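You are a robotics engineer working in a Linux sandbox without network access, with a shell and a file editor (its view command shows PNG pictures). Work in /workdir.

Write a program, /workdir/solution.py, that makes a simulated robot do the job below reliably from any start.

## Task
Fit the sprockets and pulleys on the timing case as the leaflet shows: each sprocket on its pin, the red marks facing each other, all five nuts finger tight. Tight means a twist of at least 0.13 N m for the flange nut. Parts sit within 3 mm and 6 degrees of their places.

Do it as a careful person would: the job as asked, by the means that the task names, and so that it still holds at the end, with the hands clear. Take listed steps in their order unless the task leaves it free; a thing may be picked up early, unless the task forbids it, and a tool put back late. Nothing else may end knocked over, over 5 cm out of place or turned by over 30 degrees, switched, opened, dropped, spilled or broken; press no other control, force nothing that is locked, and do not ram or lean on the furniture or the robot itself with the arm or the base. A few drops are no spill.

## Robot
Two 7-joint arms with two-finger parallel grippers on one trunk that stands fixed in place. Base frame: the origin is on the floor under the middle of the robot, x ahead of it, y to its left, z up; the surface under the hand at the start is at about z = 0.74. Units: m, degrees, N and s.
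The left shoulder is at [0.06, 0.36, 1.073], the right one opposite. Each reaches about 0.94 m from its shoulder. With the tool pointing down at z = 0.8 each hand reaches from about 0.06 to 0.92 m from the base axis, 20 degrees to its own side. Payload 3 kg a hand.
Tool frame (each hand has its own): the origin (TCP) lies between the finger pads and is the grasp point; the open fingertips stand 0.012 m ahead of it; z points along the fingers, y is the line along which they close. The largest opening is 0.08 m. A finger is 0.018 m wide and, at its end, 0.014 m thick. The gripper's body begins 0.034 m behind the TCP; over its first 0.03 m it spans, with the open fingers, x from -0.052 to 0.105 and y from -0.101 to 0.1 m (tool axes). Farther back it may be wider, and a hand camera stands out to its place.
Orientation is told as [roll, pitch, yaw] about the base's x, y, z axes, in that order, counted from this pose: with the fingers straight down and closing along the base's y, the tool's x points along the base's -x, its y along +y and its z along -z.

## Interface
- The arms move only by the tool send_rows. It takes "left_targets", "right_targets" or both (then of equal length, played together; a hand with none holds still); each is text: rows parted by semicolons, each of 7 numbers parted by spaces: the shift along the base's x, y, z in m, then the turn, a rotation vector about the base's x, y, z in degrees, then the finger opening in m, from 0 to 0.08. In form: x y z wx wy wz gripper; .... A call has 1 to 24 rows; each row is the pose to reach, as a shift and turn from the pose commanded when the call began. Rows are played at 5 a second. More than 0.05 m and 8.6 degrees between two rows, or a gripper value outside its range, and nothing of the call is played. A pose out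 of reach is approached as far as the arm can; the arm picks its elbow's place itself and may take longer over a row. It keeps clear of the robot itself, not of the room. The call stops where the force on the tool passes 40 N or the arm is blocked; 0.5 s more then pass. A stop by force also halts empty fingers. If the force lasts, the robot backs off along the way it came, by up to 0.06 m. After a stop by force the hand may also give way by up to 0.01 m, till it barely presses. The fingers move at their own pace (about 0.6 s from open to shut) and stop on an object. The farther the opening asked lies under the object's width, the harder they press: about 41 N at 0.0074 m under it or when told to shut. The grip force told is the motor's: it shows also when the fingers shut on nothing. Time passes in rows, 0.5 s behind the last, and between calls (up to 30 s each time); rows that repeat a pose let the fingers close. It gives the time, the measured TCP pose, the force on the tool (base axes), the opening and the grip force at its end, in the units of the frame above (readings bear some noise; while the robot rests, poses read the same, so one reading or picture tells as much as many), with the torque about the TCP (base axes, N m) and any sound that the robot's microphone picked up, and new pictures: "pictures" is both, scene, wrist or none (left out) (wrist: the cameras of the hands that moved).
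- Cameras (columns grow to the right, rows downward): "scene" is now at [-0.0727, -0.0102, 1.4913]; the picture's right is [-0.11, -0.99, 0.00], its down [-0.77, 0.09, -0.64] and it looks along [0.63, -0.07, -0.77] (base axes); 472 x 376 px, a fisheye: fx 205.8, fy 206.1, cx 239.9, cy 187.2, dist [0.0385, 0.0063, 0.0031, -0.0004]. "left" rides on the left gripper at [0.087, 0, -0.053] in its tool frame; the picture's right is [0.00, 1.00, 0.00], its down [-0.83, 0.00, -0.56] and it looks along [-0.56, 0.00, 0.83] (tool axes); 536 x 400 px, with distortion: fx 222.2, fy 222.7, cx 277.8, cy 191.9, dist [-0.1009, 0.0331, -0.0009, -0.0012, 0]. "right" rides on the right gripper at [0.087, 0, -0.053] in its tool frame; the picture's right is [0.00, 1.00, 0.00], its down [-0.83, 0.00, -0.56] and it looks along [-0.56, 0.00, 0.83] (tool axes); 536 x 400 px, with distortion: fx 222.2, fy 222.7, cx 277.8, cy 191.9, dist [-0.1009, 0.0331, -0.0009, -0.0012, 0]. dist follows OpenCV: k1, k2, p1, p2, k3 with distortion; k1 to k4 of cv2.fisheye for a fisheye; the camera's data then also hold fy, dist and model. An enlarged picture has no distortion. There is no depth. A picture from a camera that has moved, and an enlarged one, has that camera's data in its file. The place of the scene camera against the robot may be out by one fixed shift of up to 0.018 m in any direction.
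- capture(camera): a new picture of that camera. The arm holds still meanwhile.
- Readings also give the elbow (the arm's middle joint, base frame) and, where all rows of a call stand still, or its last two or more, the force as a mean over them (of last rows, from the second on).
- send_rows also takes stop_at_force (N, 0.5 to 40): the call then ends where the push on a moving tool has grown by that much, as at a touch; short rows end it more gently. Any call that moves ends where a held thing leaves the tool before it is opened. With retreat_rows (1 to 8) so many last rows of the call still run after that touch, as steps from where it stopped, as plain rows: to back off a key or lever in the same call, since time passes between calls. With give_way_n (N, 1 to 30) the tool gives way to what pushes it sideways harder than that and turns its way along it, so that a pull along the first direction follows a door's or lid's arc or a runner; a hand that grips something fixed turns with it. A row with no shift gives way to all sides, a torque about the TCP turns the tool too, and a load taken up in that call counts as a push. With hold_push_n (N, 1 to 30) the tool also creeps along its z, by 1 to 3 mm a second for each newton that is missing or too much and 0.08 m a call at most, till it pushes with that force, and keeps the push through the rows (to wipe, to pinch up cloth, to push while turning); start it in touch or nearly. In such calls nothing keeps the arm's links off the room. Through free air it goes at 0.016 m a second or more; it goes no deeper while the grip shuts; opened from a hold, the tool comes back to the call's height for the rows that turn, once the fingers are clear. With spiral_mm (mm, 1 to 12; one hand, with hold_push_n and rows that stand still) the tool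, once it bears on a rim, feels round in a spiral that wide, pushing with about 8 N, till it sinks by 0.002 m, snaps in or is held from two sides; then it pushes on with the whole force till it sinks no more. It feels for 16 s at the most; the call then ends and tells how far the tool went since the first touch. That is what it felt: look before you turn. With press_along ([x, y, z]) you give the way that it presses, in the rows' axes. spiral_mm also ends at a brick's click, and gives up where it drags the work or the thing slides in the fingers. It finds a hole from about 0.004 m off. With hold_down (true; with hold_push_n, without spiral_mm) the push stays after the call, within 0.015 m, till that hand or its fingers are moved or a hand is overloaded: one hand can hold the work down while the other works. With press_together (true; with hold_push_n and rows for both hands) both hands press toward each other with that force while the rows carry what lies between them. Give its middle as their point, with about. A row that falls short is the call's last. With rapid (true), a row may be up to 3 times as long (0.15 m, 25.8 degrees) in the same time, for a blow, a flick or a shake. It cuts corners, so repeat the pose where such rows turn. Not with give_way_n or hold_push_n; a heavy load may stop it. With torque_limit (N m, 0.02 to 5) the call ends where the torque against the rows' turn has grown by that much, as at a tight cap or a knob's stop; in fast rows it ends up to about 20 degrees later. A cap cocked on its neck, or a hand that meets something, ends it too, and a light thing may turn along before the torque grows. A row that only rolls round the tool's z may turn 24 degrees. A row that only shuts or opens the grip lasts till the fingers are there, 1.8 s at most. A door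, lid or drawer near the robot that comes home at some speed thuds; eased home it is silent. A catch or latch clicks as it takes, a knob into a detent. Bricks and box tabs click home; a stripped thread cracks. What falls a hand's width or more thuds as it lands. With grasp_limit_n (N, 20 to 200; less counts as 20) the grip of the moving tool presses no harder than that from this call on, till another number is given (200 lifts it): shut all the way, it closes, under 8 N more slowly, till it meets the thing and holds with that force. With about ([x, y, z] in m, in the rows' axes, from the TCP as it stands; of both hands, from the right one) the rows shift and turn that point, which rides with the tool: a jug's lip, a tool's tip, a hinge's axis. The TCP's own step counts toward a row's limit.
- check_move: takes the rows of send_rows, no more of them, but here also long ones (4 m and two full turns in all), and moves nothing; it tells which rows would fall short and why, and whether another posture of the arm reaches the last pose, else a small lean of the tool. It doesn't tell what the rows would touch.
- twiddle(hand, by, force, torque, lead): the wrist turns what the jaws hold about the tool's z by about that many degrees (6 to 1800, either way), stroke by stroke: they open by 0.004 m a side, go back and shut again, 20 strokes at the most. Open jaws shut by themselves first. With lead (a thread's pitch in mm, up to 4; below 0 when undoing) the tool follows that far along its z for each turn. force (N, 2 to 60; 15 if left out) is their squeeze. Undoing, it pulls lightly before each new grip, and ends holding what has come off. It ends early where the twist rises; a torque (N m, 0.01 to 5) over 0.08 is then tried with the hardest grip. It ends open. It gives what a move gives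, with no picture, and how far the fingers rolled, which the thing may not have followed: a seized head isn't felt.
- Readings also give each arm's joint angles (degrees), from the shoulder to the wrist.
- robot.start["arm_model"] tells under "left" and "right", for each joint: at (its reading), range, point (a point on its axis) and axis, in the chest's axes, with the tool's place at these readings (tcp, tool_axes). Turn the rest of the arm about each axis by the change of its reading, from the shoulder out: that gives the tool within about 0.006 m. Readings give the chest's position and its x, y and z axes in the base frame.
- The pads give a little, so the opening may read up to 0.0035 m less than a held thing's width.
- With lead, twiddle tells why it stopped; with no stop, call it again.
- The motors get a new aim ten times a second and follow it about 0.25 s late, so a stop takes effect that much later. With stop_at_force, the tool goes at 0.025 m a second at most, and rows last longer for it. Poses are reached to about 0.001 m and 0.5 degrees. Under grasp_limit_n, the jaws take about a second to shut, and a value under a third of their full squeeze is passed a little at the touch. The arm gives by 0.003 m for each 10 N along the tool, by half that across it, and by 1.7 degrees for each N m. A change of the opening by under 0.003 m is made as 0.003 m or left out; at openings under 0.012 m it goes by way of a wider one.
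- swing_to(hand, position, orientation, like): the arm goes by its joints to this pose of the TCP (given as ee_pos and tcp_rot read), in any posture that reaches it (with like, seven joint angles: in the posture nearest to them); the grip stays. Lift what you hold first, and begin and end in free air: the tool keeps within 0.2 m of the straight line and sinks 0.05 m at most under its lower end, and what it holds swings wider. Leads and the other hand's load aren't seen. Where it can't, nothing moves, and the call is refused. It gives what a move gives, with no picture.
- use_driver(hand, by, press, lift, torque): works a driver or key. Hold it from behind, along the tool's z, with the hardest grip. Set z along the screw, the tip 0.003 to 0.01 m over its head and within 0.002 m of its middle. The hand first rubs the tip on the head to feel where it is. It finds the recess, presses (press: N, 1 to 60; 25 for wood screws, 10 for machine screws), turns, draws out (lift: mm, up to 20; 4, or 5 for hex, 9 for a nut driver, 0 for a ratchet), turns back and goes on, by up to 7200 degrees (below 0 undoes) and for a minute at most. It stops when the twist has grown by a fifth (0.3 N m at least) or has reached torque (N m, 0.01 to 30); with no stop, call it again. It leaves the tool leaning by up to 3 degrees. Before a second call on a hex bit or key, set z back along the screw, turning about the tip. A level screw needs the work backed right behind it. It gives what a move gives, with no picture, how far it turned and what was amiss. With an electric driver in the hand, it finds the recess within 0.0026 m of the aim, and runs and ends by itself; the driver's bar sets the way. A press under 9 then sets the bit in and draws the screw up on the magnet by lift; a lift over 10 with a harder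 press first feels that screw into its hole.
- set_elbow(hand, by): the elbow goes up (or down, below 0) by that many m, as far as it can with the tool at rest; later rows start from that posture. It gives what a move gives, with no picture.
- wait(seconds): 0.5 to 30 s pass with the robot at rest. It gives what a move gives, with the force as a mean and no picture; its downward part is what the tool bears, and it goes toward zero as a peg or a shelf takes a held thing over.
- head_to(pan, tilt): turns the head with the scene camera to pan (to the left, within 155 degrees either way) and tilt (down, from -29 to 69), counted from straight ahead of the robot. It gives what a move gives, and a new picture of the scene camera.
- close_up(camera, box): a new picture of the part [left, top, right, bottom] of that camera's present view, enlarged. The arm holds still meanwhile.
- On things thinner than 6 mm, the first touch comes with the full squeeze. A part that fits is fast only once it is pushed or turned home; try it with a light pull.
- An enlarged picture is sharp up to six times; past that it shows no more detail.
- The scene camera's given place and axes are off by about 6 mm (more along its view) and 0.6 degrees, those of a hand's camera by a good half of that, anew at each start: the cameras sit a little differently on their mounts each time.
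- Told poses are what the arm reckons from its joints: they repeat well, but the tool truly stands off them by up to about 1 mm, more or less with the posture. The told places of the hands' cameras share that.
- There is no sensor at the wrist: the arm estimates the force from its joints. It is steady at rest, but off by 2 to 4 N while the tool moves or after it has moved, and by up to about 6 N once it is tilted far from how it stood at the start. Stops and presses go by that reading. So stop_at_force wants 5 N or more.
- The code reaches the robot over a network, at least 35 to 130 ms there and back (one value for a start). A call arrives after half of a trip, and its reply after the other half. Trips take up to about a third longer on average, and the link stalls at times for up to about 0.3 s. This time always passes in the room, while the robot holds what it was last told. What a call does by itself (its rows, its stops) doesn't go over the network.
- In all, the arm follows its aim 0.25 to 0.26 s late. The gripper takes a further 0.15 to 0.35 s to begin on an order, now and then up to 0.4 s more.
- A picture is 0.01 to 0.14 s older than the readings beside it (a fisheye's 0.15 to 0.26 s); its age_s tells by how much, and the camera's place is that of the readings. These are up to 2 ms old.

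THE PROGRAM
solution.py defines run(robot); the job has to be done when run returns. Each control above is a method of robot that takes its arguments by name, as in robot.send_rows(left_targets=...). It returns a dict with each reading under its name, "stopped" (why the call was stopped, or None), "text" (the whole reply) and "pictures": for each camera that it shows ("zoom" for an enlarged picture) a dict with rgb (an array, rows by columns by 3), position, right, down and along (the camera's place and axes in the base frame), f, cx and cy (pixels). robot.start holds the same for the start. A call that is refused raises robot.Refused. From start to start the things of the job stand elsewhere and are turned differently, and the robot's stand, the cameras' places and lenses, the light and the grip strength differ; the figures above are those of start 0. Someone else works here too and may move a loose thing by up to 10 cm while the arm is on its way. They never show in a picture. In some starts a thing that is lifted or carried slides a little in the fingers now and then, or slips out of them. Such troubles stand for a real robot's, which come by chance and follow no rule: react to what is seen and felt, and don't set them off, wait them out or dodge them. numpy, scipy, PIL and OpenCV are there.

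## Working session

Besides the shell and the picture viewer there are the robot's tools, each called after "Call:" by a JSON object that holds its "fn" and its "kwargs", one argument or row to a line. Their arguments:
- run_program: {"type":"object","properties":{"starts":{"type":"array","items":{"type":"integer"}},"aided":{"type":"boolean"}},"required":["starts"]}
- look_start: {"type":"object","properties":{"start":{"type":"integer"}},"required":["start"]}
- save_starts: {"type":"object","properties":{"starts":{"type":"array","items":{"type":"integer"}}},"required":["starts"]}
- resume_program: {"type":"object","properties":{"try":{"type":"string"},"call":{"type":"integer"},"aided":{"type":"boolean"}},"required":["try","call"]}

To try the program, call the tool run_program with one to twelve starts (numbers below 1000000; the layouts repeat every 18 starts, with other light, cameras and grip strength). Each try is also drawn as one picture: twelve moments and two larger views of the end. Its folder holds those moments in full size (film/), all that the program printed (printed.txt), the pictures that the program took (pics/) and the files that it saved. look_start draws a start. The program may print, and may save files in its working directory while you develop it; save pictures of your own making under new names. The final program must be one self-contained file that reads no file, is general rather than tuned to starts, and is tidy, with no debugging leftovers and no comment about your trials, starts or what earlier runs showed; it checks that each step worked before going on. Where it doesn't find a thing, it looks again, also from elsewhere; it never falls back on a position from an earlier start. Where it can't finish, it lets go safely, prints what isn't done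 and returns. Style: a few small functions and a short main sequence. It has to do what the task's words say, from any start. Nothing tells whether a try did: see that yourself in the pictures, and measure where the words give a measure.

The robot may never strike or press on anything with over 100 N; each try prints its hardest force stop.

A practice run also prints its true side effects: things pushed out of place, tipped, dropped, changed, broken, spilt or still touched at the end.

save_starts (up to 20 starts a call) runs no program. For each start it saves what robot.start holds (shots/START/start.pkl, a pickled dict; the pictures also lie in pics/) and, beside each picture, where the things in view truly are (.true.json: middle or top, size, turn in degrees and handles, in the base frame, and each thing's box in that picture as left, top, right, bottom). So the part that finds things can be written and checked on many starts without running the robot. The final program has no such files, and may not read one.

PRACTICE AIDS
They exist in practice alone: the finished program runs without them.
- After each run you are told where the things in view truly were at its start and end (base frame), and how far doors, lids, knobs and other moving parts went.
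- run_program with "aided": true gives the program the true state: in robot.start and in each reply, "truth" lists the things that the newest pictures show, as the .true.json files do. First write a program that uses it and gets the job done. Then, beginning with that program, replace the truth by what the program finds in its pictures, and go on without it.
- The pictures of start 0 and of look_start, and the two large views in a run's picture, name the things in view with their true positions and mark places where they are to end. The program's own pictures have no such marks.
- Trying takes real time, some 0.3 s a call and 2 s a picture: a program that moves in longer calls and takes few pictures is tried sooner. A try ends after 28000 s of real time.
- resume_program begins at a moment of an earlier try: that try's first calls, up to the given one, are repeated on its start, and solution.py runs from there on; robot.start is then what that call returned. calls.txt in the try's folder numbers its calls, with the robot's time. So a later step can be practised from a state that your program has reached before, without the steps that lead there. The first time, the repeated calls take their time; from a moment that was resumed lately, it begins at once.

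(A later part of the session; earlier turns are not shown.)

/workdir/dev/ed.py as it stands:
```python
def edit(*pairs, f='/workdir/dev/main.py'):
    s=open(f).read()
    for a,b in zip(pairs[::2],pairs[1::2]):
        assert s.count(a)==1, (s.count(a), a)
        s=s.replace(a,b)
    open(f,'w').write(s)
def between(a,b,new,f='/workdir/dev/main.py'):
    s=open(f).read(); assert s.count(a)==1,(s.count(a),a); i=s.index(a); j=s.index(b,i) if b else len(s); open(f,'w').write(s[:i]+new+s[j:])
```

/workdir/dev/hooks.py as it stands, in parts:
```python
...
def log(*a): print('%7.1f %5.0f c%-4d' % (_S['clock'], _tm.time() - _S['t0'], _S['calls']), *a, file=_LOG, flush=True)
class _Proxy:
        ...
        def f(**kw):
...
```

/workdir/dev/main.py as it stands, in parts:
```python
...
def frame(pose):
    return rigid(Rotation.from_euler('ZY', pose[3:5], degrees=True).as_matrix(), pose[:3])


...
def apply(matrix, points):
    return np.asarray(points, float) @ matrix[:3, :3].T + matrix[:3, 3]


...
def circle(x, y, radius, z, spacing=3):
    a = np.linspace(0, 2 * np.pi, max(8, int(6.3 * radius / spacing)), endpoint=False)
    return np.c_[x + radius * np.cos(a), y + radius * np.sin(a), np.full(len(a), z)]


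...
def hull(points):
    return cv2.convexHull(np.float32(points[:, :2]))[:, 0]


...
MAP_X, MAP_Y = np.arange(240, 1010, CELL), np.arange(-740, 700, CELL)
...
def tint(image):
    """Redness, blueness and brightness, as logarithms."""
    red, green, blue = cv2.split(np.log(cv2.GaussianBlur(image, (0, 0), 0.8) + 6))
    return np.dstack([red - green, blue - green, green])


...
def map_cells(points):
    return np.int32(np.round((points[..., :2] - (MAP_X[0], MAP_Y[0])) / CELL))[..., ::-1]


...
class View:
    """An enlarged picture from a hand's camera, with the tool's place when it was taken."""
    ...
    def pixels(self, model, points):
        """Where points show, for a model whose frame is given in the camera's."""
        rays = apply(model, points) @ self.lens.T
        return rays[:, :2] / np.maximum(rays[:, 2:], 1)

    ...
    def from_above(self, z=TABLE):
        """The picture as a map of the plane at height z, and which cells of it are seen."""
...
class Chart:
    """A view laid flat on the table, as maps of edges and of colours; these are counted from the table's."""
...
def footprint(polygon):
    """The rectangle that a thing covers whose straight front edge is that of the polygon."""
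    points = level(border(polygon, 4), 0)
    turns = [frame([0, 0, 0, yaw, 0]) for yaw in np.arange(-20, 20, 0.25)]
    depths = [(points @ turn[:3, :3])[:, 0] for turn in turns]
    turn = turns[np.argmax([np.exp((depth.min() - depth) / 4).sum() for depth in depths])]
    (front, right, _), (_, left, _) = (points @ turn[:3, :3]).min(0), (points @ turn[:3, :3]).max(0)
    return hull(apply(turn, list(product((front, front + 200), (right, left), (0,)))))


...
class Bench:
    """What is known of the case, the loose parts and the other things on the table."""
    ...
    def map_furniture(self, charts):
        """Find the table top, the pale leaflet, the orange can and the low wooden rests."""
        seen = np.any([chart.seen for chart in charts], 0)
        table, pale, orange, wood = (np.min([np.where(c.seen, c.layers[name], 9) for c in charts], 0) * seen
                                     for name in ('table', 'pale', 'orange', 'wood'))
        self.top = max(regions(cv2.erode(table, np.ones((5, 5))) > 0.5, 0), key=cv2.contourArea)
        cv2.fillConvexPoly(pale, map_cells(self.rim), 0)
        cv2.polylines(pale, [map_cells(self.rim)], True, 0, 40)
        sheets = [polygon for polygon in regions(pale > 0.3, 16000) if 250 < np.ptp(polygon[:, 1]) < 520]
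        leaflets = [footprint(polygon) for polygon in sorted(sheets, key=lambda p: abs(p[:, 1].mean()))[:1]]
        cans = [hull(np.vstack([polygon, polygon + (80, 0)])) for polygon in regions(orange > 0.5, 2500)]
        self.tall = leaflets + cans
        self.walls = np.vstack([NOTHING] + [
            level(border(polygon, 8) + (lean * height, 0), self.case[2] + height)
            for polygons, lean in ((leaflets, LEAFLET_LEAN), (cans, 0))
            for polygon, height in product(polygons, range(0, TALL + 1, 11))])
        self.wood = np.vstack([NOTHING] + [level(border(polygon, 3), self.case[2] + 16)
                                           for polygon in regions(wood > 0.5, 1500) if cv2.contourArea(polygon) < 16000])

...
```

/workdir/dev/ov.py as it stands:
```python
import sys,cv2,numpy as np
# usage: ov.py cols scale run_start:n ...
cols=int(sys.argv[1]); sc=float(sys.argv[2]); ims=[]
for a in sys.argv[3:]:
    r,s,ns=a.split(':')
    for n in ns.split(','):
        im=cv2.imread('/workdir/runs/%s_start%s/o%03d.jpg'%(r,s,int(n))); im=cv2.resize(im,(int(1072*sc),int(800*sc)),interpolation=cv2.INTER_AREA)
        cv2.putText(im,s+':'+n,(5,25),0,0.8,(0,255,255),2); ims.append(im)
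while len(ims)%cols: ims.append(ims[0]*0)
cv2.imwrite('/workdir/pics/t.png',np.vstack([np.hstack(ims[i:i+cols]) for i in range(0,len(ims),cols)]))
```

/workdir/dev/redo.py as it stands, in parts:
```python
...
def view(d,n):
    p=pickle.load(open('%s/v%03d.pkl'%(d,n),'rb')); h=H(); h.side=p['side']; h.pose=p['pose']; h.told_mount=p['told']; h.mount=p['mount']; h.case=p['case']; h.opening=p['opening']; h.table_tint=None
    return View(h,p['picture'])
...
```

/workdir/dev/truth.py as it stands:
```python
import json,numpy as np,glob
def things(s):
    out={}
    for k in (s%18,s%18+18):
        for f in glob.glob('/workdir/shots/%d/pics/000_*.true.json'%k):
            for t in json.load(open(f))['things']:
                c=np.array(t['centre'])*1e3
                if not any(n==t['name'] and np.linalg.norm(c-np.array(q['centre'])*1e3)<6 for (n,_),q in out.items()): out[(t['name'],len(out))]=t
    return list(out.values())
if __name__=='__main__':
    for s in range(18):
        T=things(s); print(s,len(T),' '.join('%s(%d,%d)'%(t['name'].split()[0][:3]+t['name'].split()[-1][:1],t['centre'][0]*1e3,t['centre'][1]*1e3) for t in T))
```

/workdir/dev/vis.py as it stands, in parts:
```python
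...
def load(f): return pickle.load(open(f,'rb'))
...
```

```bash
cd /workdir; f(){ sed 's/  */ /g; s/ tall \[.*//' | cut -c1-${1:-200}; }; echo == 21; grep -v " send \|align" runs/023_start21/log.txt | sed -n '/CHOOSE crank/,$p' | f 250 | head -24; grep -A14 "CHOOSE crank" runs/023_start21/log.txt | sed -n 17,32p | f;  echo == 23; grep -v " send " runs/023_start23/log.txt | sed -n '/CHOOSE cam/,$p' | f 250 | head -34
```

```text
== 21
 296.6 347 c167 CHOOSE crank sprocket->crank lie 0 [ 591.78 -224.03 739.15 157.8 0. ] right (52, 9) take [ 0. 0. 24. -200. 0.] put [ 0. 24. 0.] goal [609.54 -12.08 768.24 270.04 0. ] direct True
 308.5 358 c172 truth crank sprocket [ 593. -225. 854.] 157.0 tilt 0
 310.8 362 c173 truth crank sprocket [ 596. -120. 753.] -158.0 tilt 0
 310.8 362 c173 truth flange nut [575. -67. 746.] 23.0 tilt 0
 310.8 362 c173 TROUBLE in attempt the right hand was stopped: stopped in row 8 (right hand): the held thing left the tool; the commanded pose is now the measured one
 324.7 374 c180 seen v040 crank 0 [609.03 -11.09 800.89 180.41 0. ] d [-0. -0. -1.26] share 0.44 {'0@767': 0.39, '0@772': 0.17, '0@777': 0.22, '0@782': 0.2, '0@787': 0.27, '0@792': 0.25, '0@797': 0.32, '0@802': 0.44, '0@807': 0.21}
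 324.7 376 c180 seen v040,v041 crank 0 [608.95 -11.08 764.95 230.15 0. ] d [-0.08 0.02 -2.21] share 0.40 {'0@767': 0.4, '0@772': 0.14, '0@777': 0.17, '0@782': 0.12, '0@787': 0.15, '0@792': 0.12, '0@797': 0.16, '0@802': 0.22, '0@807': 0.11}
 324.7 376 c180 LOCATE True
 324.7 376 c180 IS_HOME False [ -0.08 0.02 -2.21 320.08 0. ]
 336.7 384 c186 TROUBLE in attempt the fingers did not get hold of it
 351.6 398 c193 seen v042 crank 0 [609.01 -11.1 800.95 179.74 0. ] d [-0.02 -0.01 -1.21] share 0.48 {'0@767': 0.41, '0@772': 0.24, '0@777': 0.18, '0@782': 0.16, '0@787': 0.27, '0@792': 0.27, '0@797': 0.25, '0@802': 0.48, '0@807': 0.23}
 351.6 399 c193 seen v042,v043 crank 0 [609.21 -11. 764.62 228.87 0. ] d [ 0.18 0.09 -2.53] share 0.39 {'0@767': 0.39, '0@772': 0.12, '0@777': 0.23, '0@782': 0.14, '0@787': 0.17, '0@792': 0.14, '0@797': 0.14, '0@802': 0.24, '0@807': 0.15}
 351.6 399 c193 LOCATE True
 351.6 399 c193 IS_HOME False [ 0.18 0.09 -2.53 318.8 0. ]
 360.5 405 c197 TROUBLE in attempt the fingers did not get hold of it
 375.3 417 c204 seen v044 crank 0 [609.02 -11.08 801.02 181.11 0. ] d [-0.01 0.02 -1.13] share 0.45 {'0@767': 0.42, '0@772': 0.19, '0@777': 0.2, '0@782': 0.23, '0@787': 0.26, '0@792': 0.25, '0@797': 0.3, '0@802': 0.45, '0@807': 0.24}
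 375.3 419 c204 seen v044,v045 crank 0 [609.04 -11.31 764.88 230.17 0. ] d [ 0.01 -0.22 -2.27] share 0.39 {'0@767': 0.39, '0@772': 0.17, '0@777': 0.24, '0@782': 0.14, '0@787': 0.16, '0@792': 0.16, '0@797': 0.16, '0@802': 0.23, '0@807': 0.13}
 375.3 419 c204 LOCATE True
 375.3 419 c204 IS_HOME False [ 0.01 -0.22 -2.27 320.1 0. ]
 384.3 425 c208 TROUBLE in attempt the fingers did not get hold of it
 400.3 438 c215 seen v046 crank 0 [609.02 -10.96 800.86 182.01 0. ] d [-0.02 0.14 -1.29] share 0.48 {'0@767': 0.39, '0@772': 0.18, '0@777': 0.26, '0@782': 0.21, '0@787': 0.28, '0@792': 0.29, '0@797': 0.24, '0@802': 0.48, '0@807': 0.19}
 406.8 445 c217 seen v046,v047 crank 0 [609.11 -11.2 764.6 230.31 0. ] d [ 0.07 -0.11 -2.55] share 0.38 {'0@767': 0.38, '0@772': 0.17, '0@777': 0.15, '0@782': 0.15, '0@787': 0.16, '0@792': 0.15, '0@797': 0.16, '0@802': 0.23, '0@807': 0.11}
 406.8 447 c217 seen v047,v048 crank 0 [609.13 -11.2 764.61 232.54 0. ] d [ 0.1 -0.11 -2.54] share 0.41 {'0@767': 0.41, '0@772': 0.14, '0@777': 0.13, '0@782': 0.17, '0@787': 0.16, '0@792': 0.11, '0@797': 0.05, '0@802': 0.17, '0@807': 0.11}
 406.8 447 c217 LOCATE True
== 23
 264.6 281 c130 CHOOSE cam sprocket->far cam lie 0 [529.36 221.78 738.56 348.77 0. ] right (46, 9) take [ 0. 0. 27.5 -180. 0. ] put [ 0. 27.5 0. ] goal [666.83 64.5 767.77 180.33 0. ] direct True
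 274.8 292 c136 truth cam sprocket [530. 219. 852.] -13.0 tilt 0
 279.8 297 c137 truth cam sprocket [661. 70. 852.] -174.0 tilt 0
 281.0 299 c138 truth cam sprocket [667. 64. 853.] 178.0 tilt 1
 281.0 300 c139 align v040 in_hand 5 [ -1.89 -0.13 28.81 -179.53 -0.02] d [-1.89 -0.13 -0.43 0.47 -0.02] share 0.50
 281.0 300 c139 align v040 in_hand 5 [ 0.56 0. 33.4 -179.99 -0.11] d [ 0.56 0. 0.16 0.01 -0.11] share 0.15
 281.0 300 c139 align v040 in_hand 5 [ -0.3 0.01 37.18 -180. 0.02] d [-0.3 0.01 -0.07 -0. 0.02] share 0.17
 282.7 302 c140 truth cam sprocket [664. 64. 832.] 179.0 tilt 0
 285.7 305 c141 truth cam sprocket [667. 63. 783.] 179.0 tilt 0
 289.7 308 c144 ATTEMPT cam sprocket->far cam
 291.1 312 c146 seen v041 cam s 0 [667.67 65.07 769.44 179.17 0. ] d [ 0.35 -0.12 -2.12] share 0.76 {'0@767': 0.76, '0@772': 0.76, '0@777': 0.36, '0@782': 0.34, '0@787': 0.28, '0@792': 0.26, '0@797': 0.21, '0@802': 0.18, '0@807': 0.18, '0@812': 0.12}
 291.1 312 c146 LOCATE True
 291.1 312 c146 IS_HOME False [ 0.35 -0.12 2.88 -1.27 0. ]
 303.9 323 c153 truth cam sprocket [666. 63. 851.] 178.0 tilt 0
 305.1 325 c154 truth cam sprocket [666. 64. 851.] 180.0 tilt 0
 305.1 326 c155 align v042 in_hand 5 [ 0.58 -0.51 27.94 -150.92 0.59] d [ 0.58 -0.51 0.28 -0.92 0.59] share 0.77
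 305.1 326 c155 align v042 in_hand 5 [ -1.36 -0.08 31.27 -149.43 0.05] d [-1.36 -0.08 -0.4 0.57 0.05] share 0.40
 305.1 326 c155 align v042 in_hand 5 [ -0.57 -0.05 35.59 -149.95 0.19] d [-0.57 -0.05 -0.07 0.05 0.19] share 0.19
 306.8 328 c156 truth cam sprocket [667. 63. 829.] 179.0 tilt 0
 322.5 355 c158 truth drive pin [651. 63. 768.] 16.0 tilt 1
 325.6 358 c160 ATTEMPT cam sprocket->far cam
 327.0 361 c162 seen v043 cam s 0 [668. 65.1 769.36 183.85 0. ] d [ 0.69 -0.08 2.81] share 0.86 {'0@767': 0.86, '0@772': 0.84, '0@777': 0.32, '0@782': 0.33, '0@787': 0.23, '0@792': 0.2, '0@797': 0.2, '0@802': 0.16, '0@807': 0.19, '0@812': 0.15}
 327.0 361 c162 LOCATE True
 327.0 361 c162 IS_HOME False [ 0.69 -0.08 2.81 3.41 0. ]
 340.9 373 c170 truth cam sprocket [667. 64. 851.] 179.0 tilt 0
 340.9 374 c171 align v044 in_hand 5 [ 0.04 -0.56 27.58 -149.99 0.5 ] d [ 0.04 -0.56 0.05 0.01 0.5 ] share 0.76
 340.9 374 c171 align v044 in_hand 5 [ -1.9 -0.09 31.08 -150.51 -0.15] d [-1.9 -0.09 -0.45 -0.51 -0.15] share 0.37
 340.9 374 c171 align v044 in_hand 5 [ -0.56 -0.03 35.4 -150.1 0.12] d [-0.56 -0.03 -0.13 -0.1 0.12] share 0.20
 342.6 376 c172 truth cam sprocket [666. 63. 829.] 179.0 tilt 0
 344.1 377 c173 truth cam sprocket [667. 64. 829.] 179.0 tilt 0
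 358.3 394 c176 truth drive pin [651. 63. 768.] 14.0 tilt 3
 361.1 397 c178 ATTEMPT cam sprocket->far cam
 362.5 400 c180 seen v045 cam s 0 [667.62 65.41 769.28 184.56 0. ] d [0.31 0.23 2.72] share 0.85 {'0@767': 0.85, '0@772': 0.84, '0@777': 0.37, '0@782': 0.39, '0@787': 0.24, '0@792': 0.18, '0@797': 0.11, '0@802': 0.16, '0@807': 0.19, '0@812': 0.14}
 362.5 400 c180 LOCATE True
```

```bash
cd /workdir; f(){ sed 's/  */ /g; s/ tall \[.*//' | cut -c1-${1:-200}; }; grep -h "place 12" runs/023_start*/log.txt | f; echo; grep -h "IS_HOME" runs/023_start23/log.txt | f | head -5;  echo == 23 pin; grep -B12 "TROUBLE in attempt" runs/023_start23/log.txt | f 170; echo == 22;  grep -B9 -A6 "limit at 40" runs/023_start22/log.txt | f 190 | head -50
```

```text
 50.4 56 c32 align v008 place 12 [660.64 -37.28 739.18 -0.05 0. -2.51 4.66 3.94 0.28 -0.05 -0.22] d [ 2.63 -4.53 -0.82 0.95 0. ] share 0.80
 75.6 79 c45 align v014 place 12 [660.46 -35.82 741.87 -0.02 0. -1.1 0.37 2.78 0.09 0.28 -0.05] d [ 2.45 -3.07 1.87 0.98 0. ] share 0.82
 47.8 56 c32 align v008 place 12 [708.73 12.34 739.3 0.06 0. 0.69 -0.34 5.42 0.03 0.11 0.21] d [ 1.98 -0.16 -0.7 0.06 0. ] share 0.80
 71.8 80 c45 align v014 place 12 [710.61 13.42 741.04 0.17 0. -2.98 -2.58 3.95 0.05 0.02 -0.2 ] d [3.86 0.92 1.04 0.17 0. ] share 0.81
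 50.0 58 c32 align v008 place 12 [608.78 213.91 739.15 0.06 0. -1.74 -0.39 -3.46 -0.03 -0.46 -0. ] d [-4.23 4.16 -0.85 1.06 0. ] share 0.83
 73.2 83 c45 align v014 place 12 [610.02 211.93 741.32 0.01 0. 3.58 -1.43 -1.34 0.02 -0.04 -0.2 ] d [-2.99 2.19 1.32 1.01 0. ] share 0.81
 46.1 58 c32 align v008 place 12 [660.86 62.91 739.61 0.12 0. 4.29 1.79 3.53 0.12 0.15 0.3 ] d [-0.89 -2.09 -0.39 0.12 0. ] share 0.80
 69.8 83 c45 align v014 place 12 [659.64 64.09 741.12 -0.08 0. -0.82 -3.26 3.5 -0.05 -0.14 -0.02] d [-2.11 -0.91 1.12 -0.08 0. ] share 0.81
 50.9 57 c33 align v008 place 12 [610.31 64.75 738.56 0.44 0. 3.26 0.16 -4.51 0.06 0.07 0.09] d [ 1.05 0.75 -1.44 -0.56 0. ] share 0.83
 74.9 80 c46 align v014 place 12 [609.34 63.59 740.99 0.22 0. -1.57 1.19 -1.97 0.04 0.09 0.06] d [ 0.08 -0.41 0.99 -0.78 0. ] share 0.83
 48.3 59 c33 align v008 place 12 [610.42 113.56 739.34 -0.27 0. 1.99 4.22 4.76 0.16 0.12 0.41] d [ 3.66 1.31 -0.66 0.73 0. ] share 0.82
 71.3 85 c46 align v014 place 12 [608.91 112.05 741.53 -0.22 0. 0.75 -1.63 6.11 -0.1 -0.06 0.03] d [ 2.15 -0.2 1.53 0.78 0. ] share 0.82

 112.0 126 c61 IS_HOME True [ 0.01 -0.26 0.76 0. 0. ]
 262.0 278 c128 IS_HOME True [-0.01 0.43 0.61 -0. 0. ]
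 291.1 312 c146 IS_HOME False [ 0.35 -0.12 2.88 -1.27 0. ]
 327.0 361 c162 IS_HOME False [ 0.69 -0.08 2.81 3.41 0. ]
 362.5 400 c180 IS_HOME False [0.31 0.23 2.72 4.12 0. ]
== 23 pin
 129.8 140 c69 truth drive pin [447. 74. 853.] 101.0 tilt 0
 134.4 145 c70 send r 20 [572.7 64.8 864.9] [-0.1, 0.0, -179.9] F [0.4, 0.5, 0.1] T 0.26 g7.0 
 134.4 145 c70 truth drive pin [572. 63. 852.] -129.0 tilt 0
 134.4 145 c71 align v024 in_hand 1 [-3.71 -0.43 24.87 50. -0.01] d [-0.71 -0.43 -0.38 0. -0.01] share 0.46
 134.4 145 c71 align v024 in_hand 1 [-5.86 -0.48 28.59 50. 0.96] d [-2.86 -0.48 -0.65 0. 0.96] share 0.53
 134.4 146 c71 align v024 in_hand 1 [-3.21 -0.43 33.21 50. 0.07] d [-0.21 -0.43 -0.04 0. 0.07] share 0.40
 136.3 147 c72 send r 5 [575.2 65. 798.5] [-0.1, 0.0, -179.9] F [1.3, -0.3, -0.7] T 0.2 g7.0 
 136.3 147 c72 truth drive pin [574. 64. 786.] -129.0 tilt 0
 137.8 149 c73 send r 5 [575.8 65.7 792.4] [-0.1, 0.0, -179.9] F [1.0, 0.5, -0.1] T 0.28 g7.0 {'stop_at_force': 14} STOP stopped in row 5 (right hand): touch 
 137.8 149 c73 truth drive pin [575. 64. 780.] -128.0 tilt 1
 155.0 171 c74 send r 2 [573.3 66.2 792.3] [-0.2, 0.3, 178.9] F [2.8, -2.8, 6.9] T 0.06 g7.0 {'hold_push_n': 8, 'spiral_mm': 3} ['the right tool went since the first touc
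 155.0 171 c74 truth drive pin [572. 65. 780.] -130.0 tilt 1
 155.0 171 c74 TROUBLE in attempt it does not go on
== 22
 359.3 398 c205 align v054 in_hand 2 [-3.72 -0.16 13.92 0. 0.41] d [-3.72 -0.16 -1.16 0. 0.41] share 0.40
 359.3 398 c205 align v054 in_hand 2 [ 0.31 0.02 19.15 0. 0.14] d [0.31 0.02 0.07 0. 0.14] share 0.17
 360.9 399 c206 send l 4 [601.3 63.7 829.5] [0.0, 0.1, -30.1] F [-0.4, -0.7, -1.3] T -0.08 g34.7 
 360.9 399 c206 truth sprocket washer [601. 63. 820.] -115.0 tilt 1
 362.2 401 c207 send l 4 [601.3 63.7 829.5] [0.0, 0.1, -30.1] F [-0.4, -0.7, -1.3] T -0.07 g34.7 
 363.6 402 c208 send l 4 [602. 63.9 829.4] [0.0, 0.1, -30.1] F [-1.7, -1.8, 0.8] T -0.06 g34.7 
 363.6 402 c208 truth sprocket washer [602. 64. 820.] -115.0 tilt 1
 365.4 404 c209 send l 6 [602.5 63.5 810.2] [-0.1, 0.0, -30.1] F [-1.2, -0.7, 5.4] T -0.05 g34.7 {'stop_at_force': 14} 
 365.4 404 c209 truth sprocket washer [603. 63. 801.] -115.0 tilt 1
 366.2 406 c210 send l 2 [602.4 63.2 810.1] [0.0, 0.0, -30.2] F [-2.5, -0.1, 2.0] T -0.14 g38.1 STOP stopped in row 1 (left hand): the force on the tool passed its limit at 40 N (the reading
 366.2 406 c210 truth sprocket washer [602. 63. 800.] -115.0 tilt 0
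 367.4 407 c211 send l 3 [602.6 62.9 866.4] [0.0, -0.1, -30.2] F [-1.4, -0.3, -1.8] T -0.2 g42.2 
 367.4 407 c211 ATTEMPT sprocket washer->near cam
 368.7 408 c212 send l 4 [603.1 64.1 866.1] [0.0, 0.0, -30.2] F [-1.1, -1.8, -0.2] T -0.2 g42.2 
 368.7 409 c213 seen v055 sproc 0 [602.33 64.19 799.33 -0.08 0. ] d [-0.31 0.03 0.21] share 0.72 {'0@799': 0.72, '0@804': 0.28, '0@809': 0.12, '0@814': 0.21}
 368.7 409 c213 LOCATE True
--
 470.6 510 c280 send r 4 [727.5 -67. 865. ] [0.1, 0.0, 19.8] F [-0.3, -0.5, -0.9] T 0.02 g62.9 
 470.6 511 c281 seen v067 idler 0 [727.05 -67.3 767.3 0.12 0. ] d [-0.09 -0.35 -0.31] share 0.75 {'0@768': 0.75, '0@773': 0.25, '0@778': 0.19, '0@783': 0.13, '0@788': 0.13, '0@793': 0.09, '0
 470.6 511 c281 LOCATE True
 470.6 511 c281 IS_HOME True [-0.09 -0.35 -0.31 0. 0. ]
 476.3 517 c282 send r 11 [ 850.2 -357.2 864.8] [0.2, -19.7, 29.9] F [-0.1, 0.3, -1.3] T 0.09 g62.9 
 476.3 520 c283 seen v068 flang 0 [ 892.05 -334.73 739.61 28.16 0. ] d [ 2.69 -0.64 0. ] share 0.69 {'0@740': 0.69, '106@740': 0.32, '180@740': 0.34}
 476.3 520 c283 LOCATE True
 476.3 522 c283 CHOOSE flange nut->far cam lie 0 [ 892.05 -334.73 739.61 28.16 0. ] right (17, 9) take [ -2.1 0. 22. -30. -22. ] put [ -2.1 22. -22. ] goal [410. 0. 740.36 70. 0. ] direct Fa
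 481.5 525 c284 send r 5 [ 889.8 -334.1 865.2] [0.2, -21.6, -2.0] F [-0.6, -0.9, -1.4] T 0.06 g25.8 
 482.8 526 c285 send r 6 [ 889.7 -335. 800.4] [0.2, -21.7, -1.8] F [-0.6, -0.4, 1.1] T 0.03 g25.8 STOP stopped in row 4 (right hand): the force on the tool passed its limit at 40 N (the read
 482.8 526 c285 TROUBLE in attempt the right hand was stopped: stopped in row 4 (right hand): the force on the tool passed its limit at 40 N (the readings are from after the stop); the comma
 483.9 527 c286 send r 2 [ 889.9 -334.8 800.6] [0.2, -21.7, -1.8] F [-0.7, -0.2, 0.7] T 0.06 g32.6 
 485.3 528 c287 send r 4 [ 889.8 -334.1 865.3] [0.0, -21.5, -1.7] F [0.3, -0.9, -2.3] T 0.07 g32.6 
 489.0 531 c288 send r 16 [ 350. -539.2 1089.4] [0.1, -0.2, 0.0] F [1.4, 0.5, -0.5] T -0.07 g32.6 
 492.0 533 c289 send r 12 [ 419.9 -144.3 1089.5] [-0.1, 0.0, -0.1] F [-1.1, -0.8, -1.0] T 0.08 g32.6 
 494.2 536 c291 send r 8 [ 690.6 -145.2 1090. ] [0.0, 0.1, -0.1] F [0.2, 0.7, -0.6] T 0.03 g32.6 
 494.2 536 c291 truth timing leaflet [932. -32. 873.] -86.0 tilt 0
```

```bash
cd /workdir/dev; python3 ov.py 3 0.42 023:21:40,41 023:23:41,43,14,15 2>&1 | tail -1; ls ../runs/023_start23/o0* | head -3; python3 ov.py 2 0.55 023:21:40,41 023:23:41,43
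```

```text
../runs/023_start23/o020.jpg
../runs/023_start23/o021.jpg
../runs/023_start23/o022.jpg
```

View /workdir/pics/t.png

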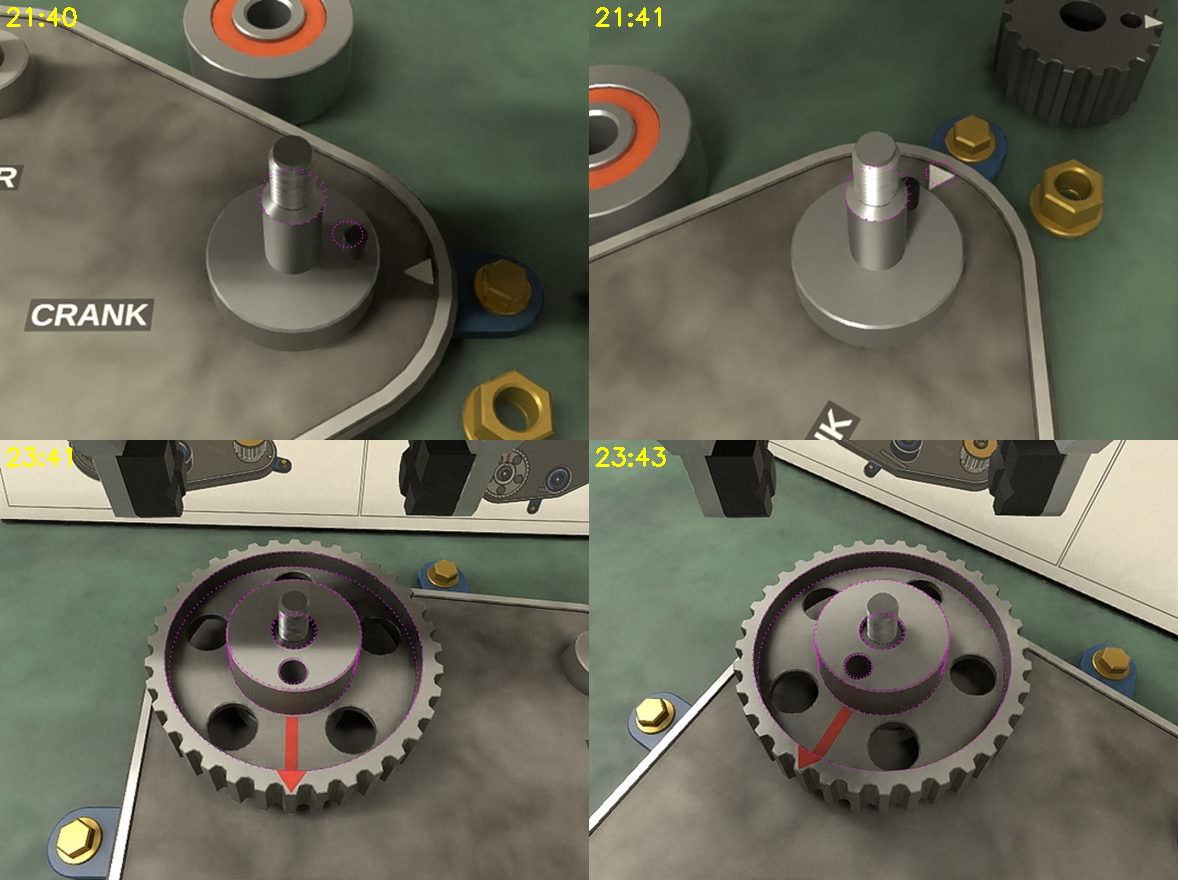

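```bash
cd /workdir; grep "FIND_PARTS" runs/023_start22/log.txt | sed 's/.*c\([0-9]*\) *FIND.* tall/\1 tall/; s/array//g; s/, dtype=float32//g; s/  */ /g'; grep "CHOOSE flange nut->far" runs/023_start22/log.txt | sed 's/  */ /g' | cut -c1-250; cd dev; python3 - <<'E'
import pickle,cv2,numpy as np
ims=[pickle.load(open('../runs/023_start22/v%03d.pkl'%n,'rb'))['picture']['rgb'][::-1,::-1,::-1] for n in (5,6)]
cv2.imwrite('../pics/t.png',np.hstack(ims))
from truth import *
for t in things(4):
    if t['name'] not in ('flange nut','drive pin') and 'sprocket' not in t['name'] and 'pulley' not in t['name']: print(t)
E
```

```text
45 tall [(([ 825., -245.]), ([1043., 180.])), (([ 882., -668.]), ([1075., -518.]))]
112 tall [(([ 824., -245.]), ([1042., 179.])), (([ 881., -666.]), ([1085., -512.]))]
162 tall [(([ 884., -665.]), ([1074., -514.]))]
305 tall [(([ 824., -244.]), ([1051., 185.])), (([ 882., -669.]), ([1076., -516.]))]
375 tall [(([ 824., -245.]), ([1052., 185.])), (([ 881., -668.]), ([1085., -514.]))]
444 tall [(([ 884., -665.]), ([1076., -512.]))]
 476.3 522 c283 CHOOSE flange nut->far cam lie 0 [ 892.05 -334.73 739.61 28.16 0. ] right (17, 9) take [ -2.1 0. 22. -30. -22. ] put [ -2.1 22. -22. ] goal [410. 0. 740.36 70. 0. ] direct False
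 519.6 565 c308 CHOOSE flange nut->far cam lie 0 [ 892.55 -335.47 739.61 28.06 0. ] right (17, 9) take [ -2.1 0. 22. 0. -22. ] put [ -2.1 22. -22. ] goal [410. 0. 740.36 40. 0. ] direct False
 555.7 597 c325 CHOOSE flange nut->far cam lie 0 [410.03 0.75 741.12 39.07 0. ] left (17, 9) take [ 0. 0. 16.5 -90. 0. ] put [ 0. 16.5 0. ] goal [717.25 63.52 803.36 60.02 0. ] direct True
{'name': 'belt guide', 'centre': [0.773, -0.345, 0.756], 'size': [0.056, 0.056, 0.004], 'yaw': -101.0, 'tilt': 0, 'foot_top_z': [0.754, 0.758], 'box': [276, 185, 286, 192]}
{'name': 'pin rack', 'centre': [0.6, 0.345, 0.748], 'size': [0.088, 0.052, 0.016], 'yaw': -90.0, 'tilt': 0, 'foot_top_z': [0.74, 0.756], 'box': [145, 215, 163, 227]}
```

View /workdir/pics/t.png

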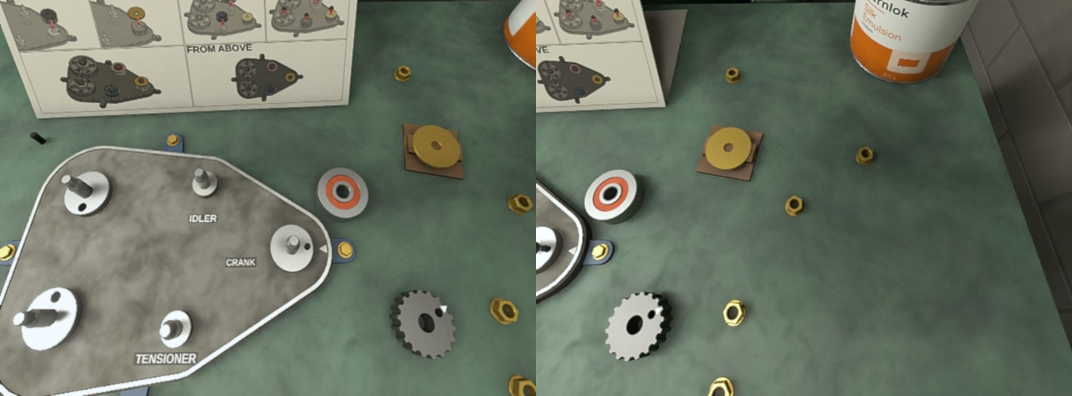

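```bash
cd /workdir/dev; cat redo.py | head -30; cat > surv.py <<'E'
import sys,glob,pickle,re; from main import *
import main
np.set_printoptions(precision=0,suppress=True,linewidth=220)
class H: pass
def load(f,hands):
    d=pickle.load(open(f,'rb')); h=hands.setdefault(d['side'],H()); h.side=d['side']; h.told_mount=d['told']; h.mount=d['mount']; h.case=d['case']
    v=View(h,d['picture']); v.pose=d['pose']; v.n=int(f[-7:-4]); return v
def surveys(run):
    hands={}; V=[load(f,hands) for f in sorted(glob.glob('/workdir/runs/%s/v*.pkl'%run))]
    O=[v for v in V if v.pose[2]>1080]
    for i in range(0,len(O)-7,8):
        G=O[i:i+8]
        for own in (G[:4],G[4:]):
            maps=[v.from_above() for v in own]
            own[0].hand.table_tint=np.median(np.vstack([tint(image)[seen & (abs(MAP_Y) < 500)] for image, seen in maps]), 0)
        B=Bench(); B.case=np.mean([h.case for h in hands.values()],0)
        yield B,G
if __name__=='__main__':
    reg=main.regions; out=[]
    def regions(mask,least):
        r=reg(mask,min(least,3000))
        if least==16000: out.append([(int(cv2.contourArea(p)),int(np.ptp(p[:,1])),int(p[:,0].min())) for p in r])
        return [p for p in r if cv2.contourArea(p)>least]
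    main.regions=regions
    for run in sys.argv[1:]:
        for B,G in surveys(run):
            B.map_furniture([Chart(v) for v in G]); print(run,G[0].n,G[0].pose[:2],out[-1],len(B.tall),flush=True)
E
python3 surv.py 023_start22 023_start12 023_start18 023_start21 023_start23 023_start25
```

```text
# helpers to re-run alignments offline
import sys,pickle; from main import *
np.set_printoptions(precision=2,suppress=True,linewidth=220)
class H: pass
def view(d,n):
    p=pickle.load(open('%s/v%03d.pkl'%(d,n),'rb')); h=H(); h.side=p['side']; h.pose=p['pose']; h.told_mount=p['told']; h.mount=p['mount']; h.case=p['case']; h.opening=p['opening']; h.table_tint=None
    return View(h,p['picture'])
def overlay(w,solids,model,f=2):
    im=cv2.resize(w.image.astype('u1'),None,fx=f,fy=f,interpolation=cv2.INTER_CUBIC)
    for u in w.trace(solids,model)[1]: cv2.circle(im,(int(u[0]*f+f/2),int(u[1]*f+f/2)),1,(255,0,255),-1)
    return im[::-1,::-1].copy()
023_start22 0 [420. 146.] [(17594, 182, 881), (67410, 422, 826), (6260, 82, 800), (3965, 71, 743), (3485, 80, 582), (49522, 67, 271)] 2
023_start22 27 [455. 194.] [(20051, 228, 881), (4608, 90, 835), (68875, 422, 825), (3928, 72, 742), (3093, 100, 655), (3569, 82, 581), (5348, 70, 470), (48081, 68, 307)] 2
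023_start22 39 [360.  95.] [(14231, 161, 882), (3037, 80, 835), (72692, 526, 826), (4269, 73, 741), (3132, 101, 656), (3488, 80, 585), (47378, 68, 250)] 1
023_start22 69 [ 420. -144.] [(18252, 196, 881), (66990, 426, 826), (4047, 71, 742), (4518, 103, 655), (3492, 80, 582), (49232, 67, 273)] 2
023_start22 83 [455. 194.] [(19575, 213, 881), (67845, 427, 826), (3981, 73, 742), (4546, 103, 653), (3571, 82, 581), (47866, 68, 307)] 2
023_start22 98 [360.  95.] [(14867, 161, 882), (71074, 523, 827), (4317, 75, 740), (4589, 102, 655), (3485, 80, 585), (4165, 85, 337), (6644, 108, 261), (47812, 68, 248)] 1
023_start12 0 [419. 146.] [(14541, 127, 881), (69241, 416, 828), (4050, 77, 751), (3275, 76, 583), (3671, 78, 475), (121091, 168, 272)] 2
023_start18 0 [420. 145.] [(10046, 167, 928), (4450, 73, 900), (45467, 417, 893), (4155, 90, 833), (3411, 78, 635), (83027, 120, 298)] 2
023_start21 0 [420. 146.] [(14235, 131, 856), (19638, 140, 826), (93425, 417, 771), (3528, 62, 753), (3276, 100, 613), (3479, 80, 531), (7017, 91, 425)] 2
023_start23 0 [ 420. -144.] [(25959, 228, 832), (4011, 86, 791), (73606, 408, 777), (3797, 82, 672), (3476, 81, 530), (49333, 68, 270)] 2
023_start23 28 [455. -95.] [(27374, 230, 835), (74999, 407, 777), (3873, 83, 672), (3614, 82, 528), (3293, 66, 488), (47212, 68, 303)] 2
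023_start25 0 [ 420. -144.] [(19226, 151, 828), (75511, 411, 773), (3700, 71, 678), (3414, 81, 531), (7616, 92, 328), (13589, 20, 275)] 2
```

```bash
cd /workdir/dev; cat > t2.py <<'E'
from surv import *
ims=[]
for run in ('023_start22','023_start21'):
  for k,(B,G) in enumerate(surveys(run)):
    if k not in (0,2): continue
    charts=[Chart(v) for v in G]; seen=np.any([c.seen for c in charts],0)
    pale=np.min([np.where(c.seen,c.layers['pale'],9) for c in charts],0)*seen
    im=np.uint8(np.clip(pale*100+60,0,255)); im=np.dstack([im,im,np.where(pale>0.3,255,im)]).astype('u1')
    ims.append(cv2.resize(im[::-1,::-1],None,fx=.6,fy=.6,interpolation=cv2.INTER_AREA))
    if k==2: break
cv2.imwrite('../pics/t.png',np.vstack(ims))
E
python3 t2.py
```

```text
(no output)
```

View /workdir/pics/t.png

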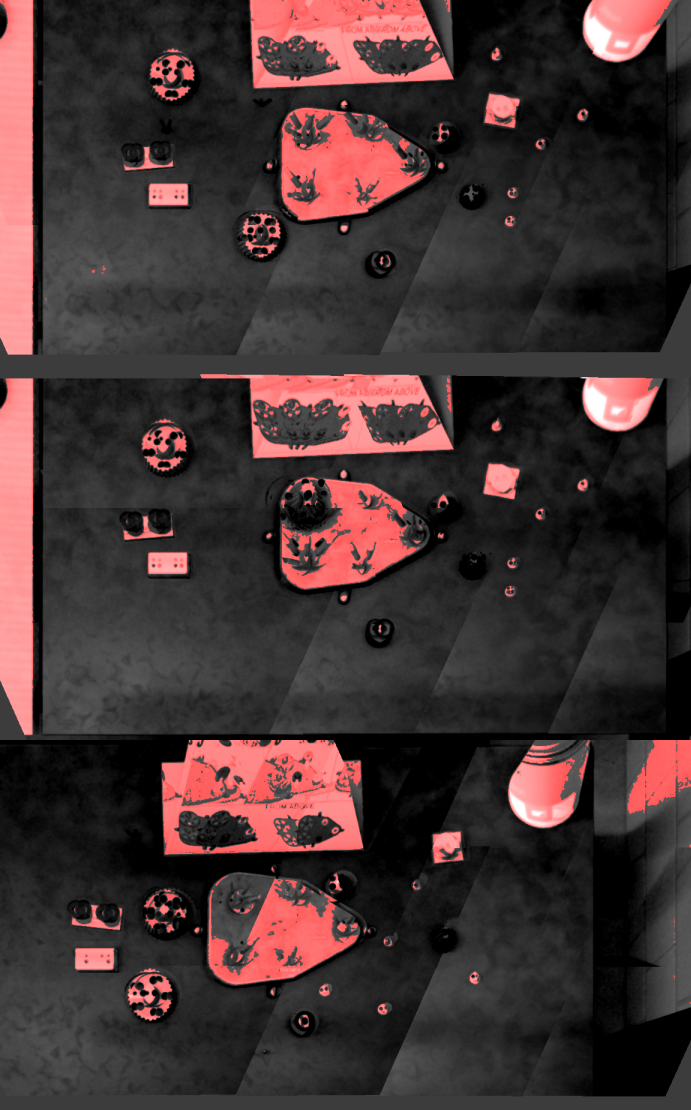

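```bash
cd /workdir/dev; python3 - <<'E'
from ed import *
edit('''        cv2.fillConvexPoly(pale, map_cells(self.rim), 0)
        cv2.polylines(pale, [map_cells(self.rim)], True, 0, 40)
        sheets = [polygon for polygon in regions(pale > 0.3, 16000) if 250 < np.ptp(polygon[:, 1]) < 520]
        leaflets = [footprint(polygon) for polygon in sorted(sheets, key=lambda p: abs(p[:, 1].mean()))[:1]]
''','''        pale *= cv2.fillConvexPoly(np.zeros_like(pale), map_cells(self.top), 1)
        cv2.fillConvexPoly(pale, map_cells(self.rim), 0)
        cv2.polylines(pale, [map_cells(self.rim)], True, 0, 40)
        leaflets = [footprint(polygon) for polygon in sorted(regions(pale > 0.3, 16000), key=cv2.contourArea)[-1:]]
''',
'''    (front, right, _), (_, left, _) = (points @ turn[:3, :3]).min(0), (points @ turn[:3, :3]).max(0)
    return hull(apply(turn, list(product((front, front + 200), (right, left), (0,)))))
''','''    depth, across, _ = (points @ turn[:3, :3]).T
    front, across = depth.min(), across[depth < depth.min() + 60]
    return hull(apply(turn, list(product((front, front + 200), (across.min(), across.max()), (0,)))))
''')
E
cat > t3.py <<'E'
from surv import *
import os
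for run in sys.argv[1:]:
    o=run
    for B,G in surveys(run):
        B.map_furniture([Chart(v) for v in G]); p=B.tall[0]; q=p[np.argsort(p[:,0])[:2]]; q=q[np.argsort(q[:,1])]
        o+=' | %d %s w%.0f'%(len(B.tall),q.ravel(),np.hypot(*(q[0]-q[1])))
    print(o,flush=True)
E
python3 t3.py $(cd ../runs; ls -d 023_* 020_* 022_* 016_start1[345])
```

```text
016_start13 | 2 [ 838. -121.  841.  294.] w415 | 2 [ 839. -122.  840.  293.] w415 | 2 [ 839. -121.  842.  294.] w416 | 2 [ 839. -121.  843.  292.] w413 | 2 [ 839. -121.  842.  292.] w413
016_start14 | 2 [ 837. -171.  844.  242.] w413
016_start15 | 2 [ 845. -247.  848.  169.] w417 | 2 [ 843. -247.  847.  169.] w417 | 2 [ 849. -246.  849.  170.] w416 | 2 [ 845. -247.  848.  169.] w417 | 2 [ 845. -246.  846.  168.] w414
020_start1 | 2 [ 779. -242.  795.  169.] w412
020_start10 | 2 [ 835. -134.  833.  279.] w412 | 2 [ 835. -134.  833.  279.] w412
020_start11 | 2 [ 784. -140.  793.  275.] w415
020_start12 | 2 [ 828. -296.  832.  120.] w416 | 2 [ 827. -296.  833.  121.] w418
020_start2 | 2 [ 775. -160.  782.  251.] w411 | 2 [ 773. -161.  782.  250.] w411
020_start6 | 2 [ 840. -245.  843.  171.] w416 | 2 [ 839. -245.  843.  171.] w416
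022_start6 | 2 [ 840. -245.  843.  171.] w416 | 2 [ 839. -246.  843.  171.] w417
023_start12 | 2 [ 828. -296.  832.  120.] w416
023_start18 | 2 [ 893. -299.  898.  120.] w418
023_start21 | 2 [781. -56. 771. 357.] w414
023_start22 | 2 [ 844. -245.  825.  171.] w416 | 2 [ 843. -245.  824.  171.] w416 | 2 [ 844. -245.  825.  171.] w417 | 2 [ 852. -244.  824.  172.] w417 | 2 [ 853. -245.  824.  171.] w417 | 2 [ 853. -244.  826.  172.] w417
023_start23 | 2 [ 776. -177.  789.  233.] w411 | 2 [ 776. -177.  788.  232.] w409
023_start25 | 2 [ 774. -195.  783.  217.] w413
```

```bash
cd /workdir/dev; grep -h "seen.* crank" ../runs/023_start{12,18,22,25}/log.txt | sed 's/  */ /g' | cut -c1-130; cat > t4.py <<'E'
from redo import *
import re
ims=[]
for run in ('023_start12','023_start25'):
  for l in open('../runs/%s/log.txt'%run):
    m=re.search(r'seen v(\d+) crank 0 \[(.*?)\]',l)
    if m:
        w=view('../runs/'+run,int(m[1])); pose=np.array(m[2].split(),float)
        g=np.mgrid[-34:34:.125,-34:34:.125]; P=np.c_[g[1].ravel(),-g[0].ravel(),np.full(g[0].size,26.)]
        px=w.pixels(np.linalg.inv(w.camera)@frame(pose),P).astype('f4').reshape(*g[0].shape,2)
        im=cv2.remap(w.image,px[...,0],px[...,1],cv2.INTER_CUBIC); im=np.uint8(np.clip(255*(im.clip(0,255)/255)**.6,0,255))
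        for r in (23,26): cv2.circle(im,(272,272),r*8,(255,0,255),1)
        ims.append(im[...,::-1])
cv2.imwrite('../pics/t.png',np.vstack([np.hstack(ims[:2]),np.hstack(ims[2:4])]))
E
python3 t4.py
```

```text
 312.8 322 c164 seen v040 crank 0 [ 578.48 -329.94 739.18 135.41 0. ] d [-1.14 0.89 0. ] share 0.71 {'0@739': 0.71}
 342.2 353 c179 seen v042 crank 0 [ 660.3 -262.33 767.4 -89.4 0. ] d [-0.12 -0.04 0.22] share 0.77 {'0@767': 0.77, '0@772': 0.12, 
 266.4 298 c152 seen v038 crank 0 [ 697.98 -605.62 739.3 213.02 0. ] d [-0.49 -0.59 0. ] share 0.62 {'0@739': 0.62}
 289.7 325 c165 seen v040 crank 0 [ 708.93 -212.79 766.91 -89.52 0. ] d [-0.03 -0.12 -0.39] share 0.74 {'0@767': 0.74, '0@772': 0.
 376.4 415 c216 seen v056 crank 0 [ 597.9 -282.41 739.61 297.53 0. ] d [1.32 0.94 0. ] share 0.61 {'0@740': 0.61}
 400.8 439 c232 seen v058 crank 0 [ 661.15 -162.12 766.99 -87.99 0. ] d [-0.18 -0.02 -0.62] share 0.73 {'0@768': 0.73, '0@773': 0.
 259.5 299 c151 seen v039 crank 0 [ 394.56 -373.62 739.34 47.08 0. ] d [ 0.85 -0.02 0. ] share 0.78 {'0@739': 0.78}
 282.4 334 c164 seen v041 crank 0 [ 610.21 -111.19 767.41 -91.38 0. ] d [0.85 0.25 0.07] share 0.62 {'0@767': 0.62, '0@772': 0.21,
```

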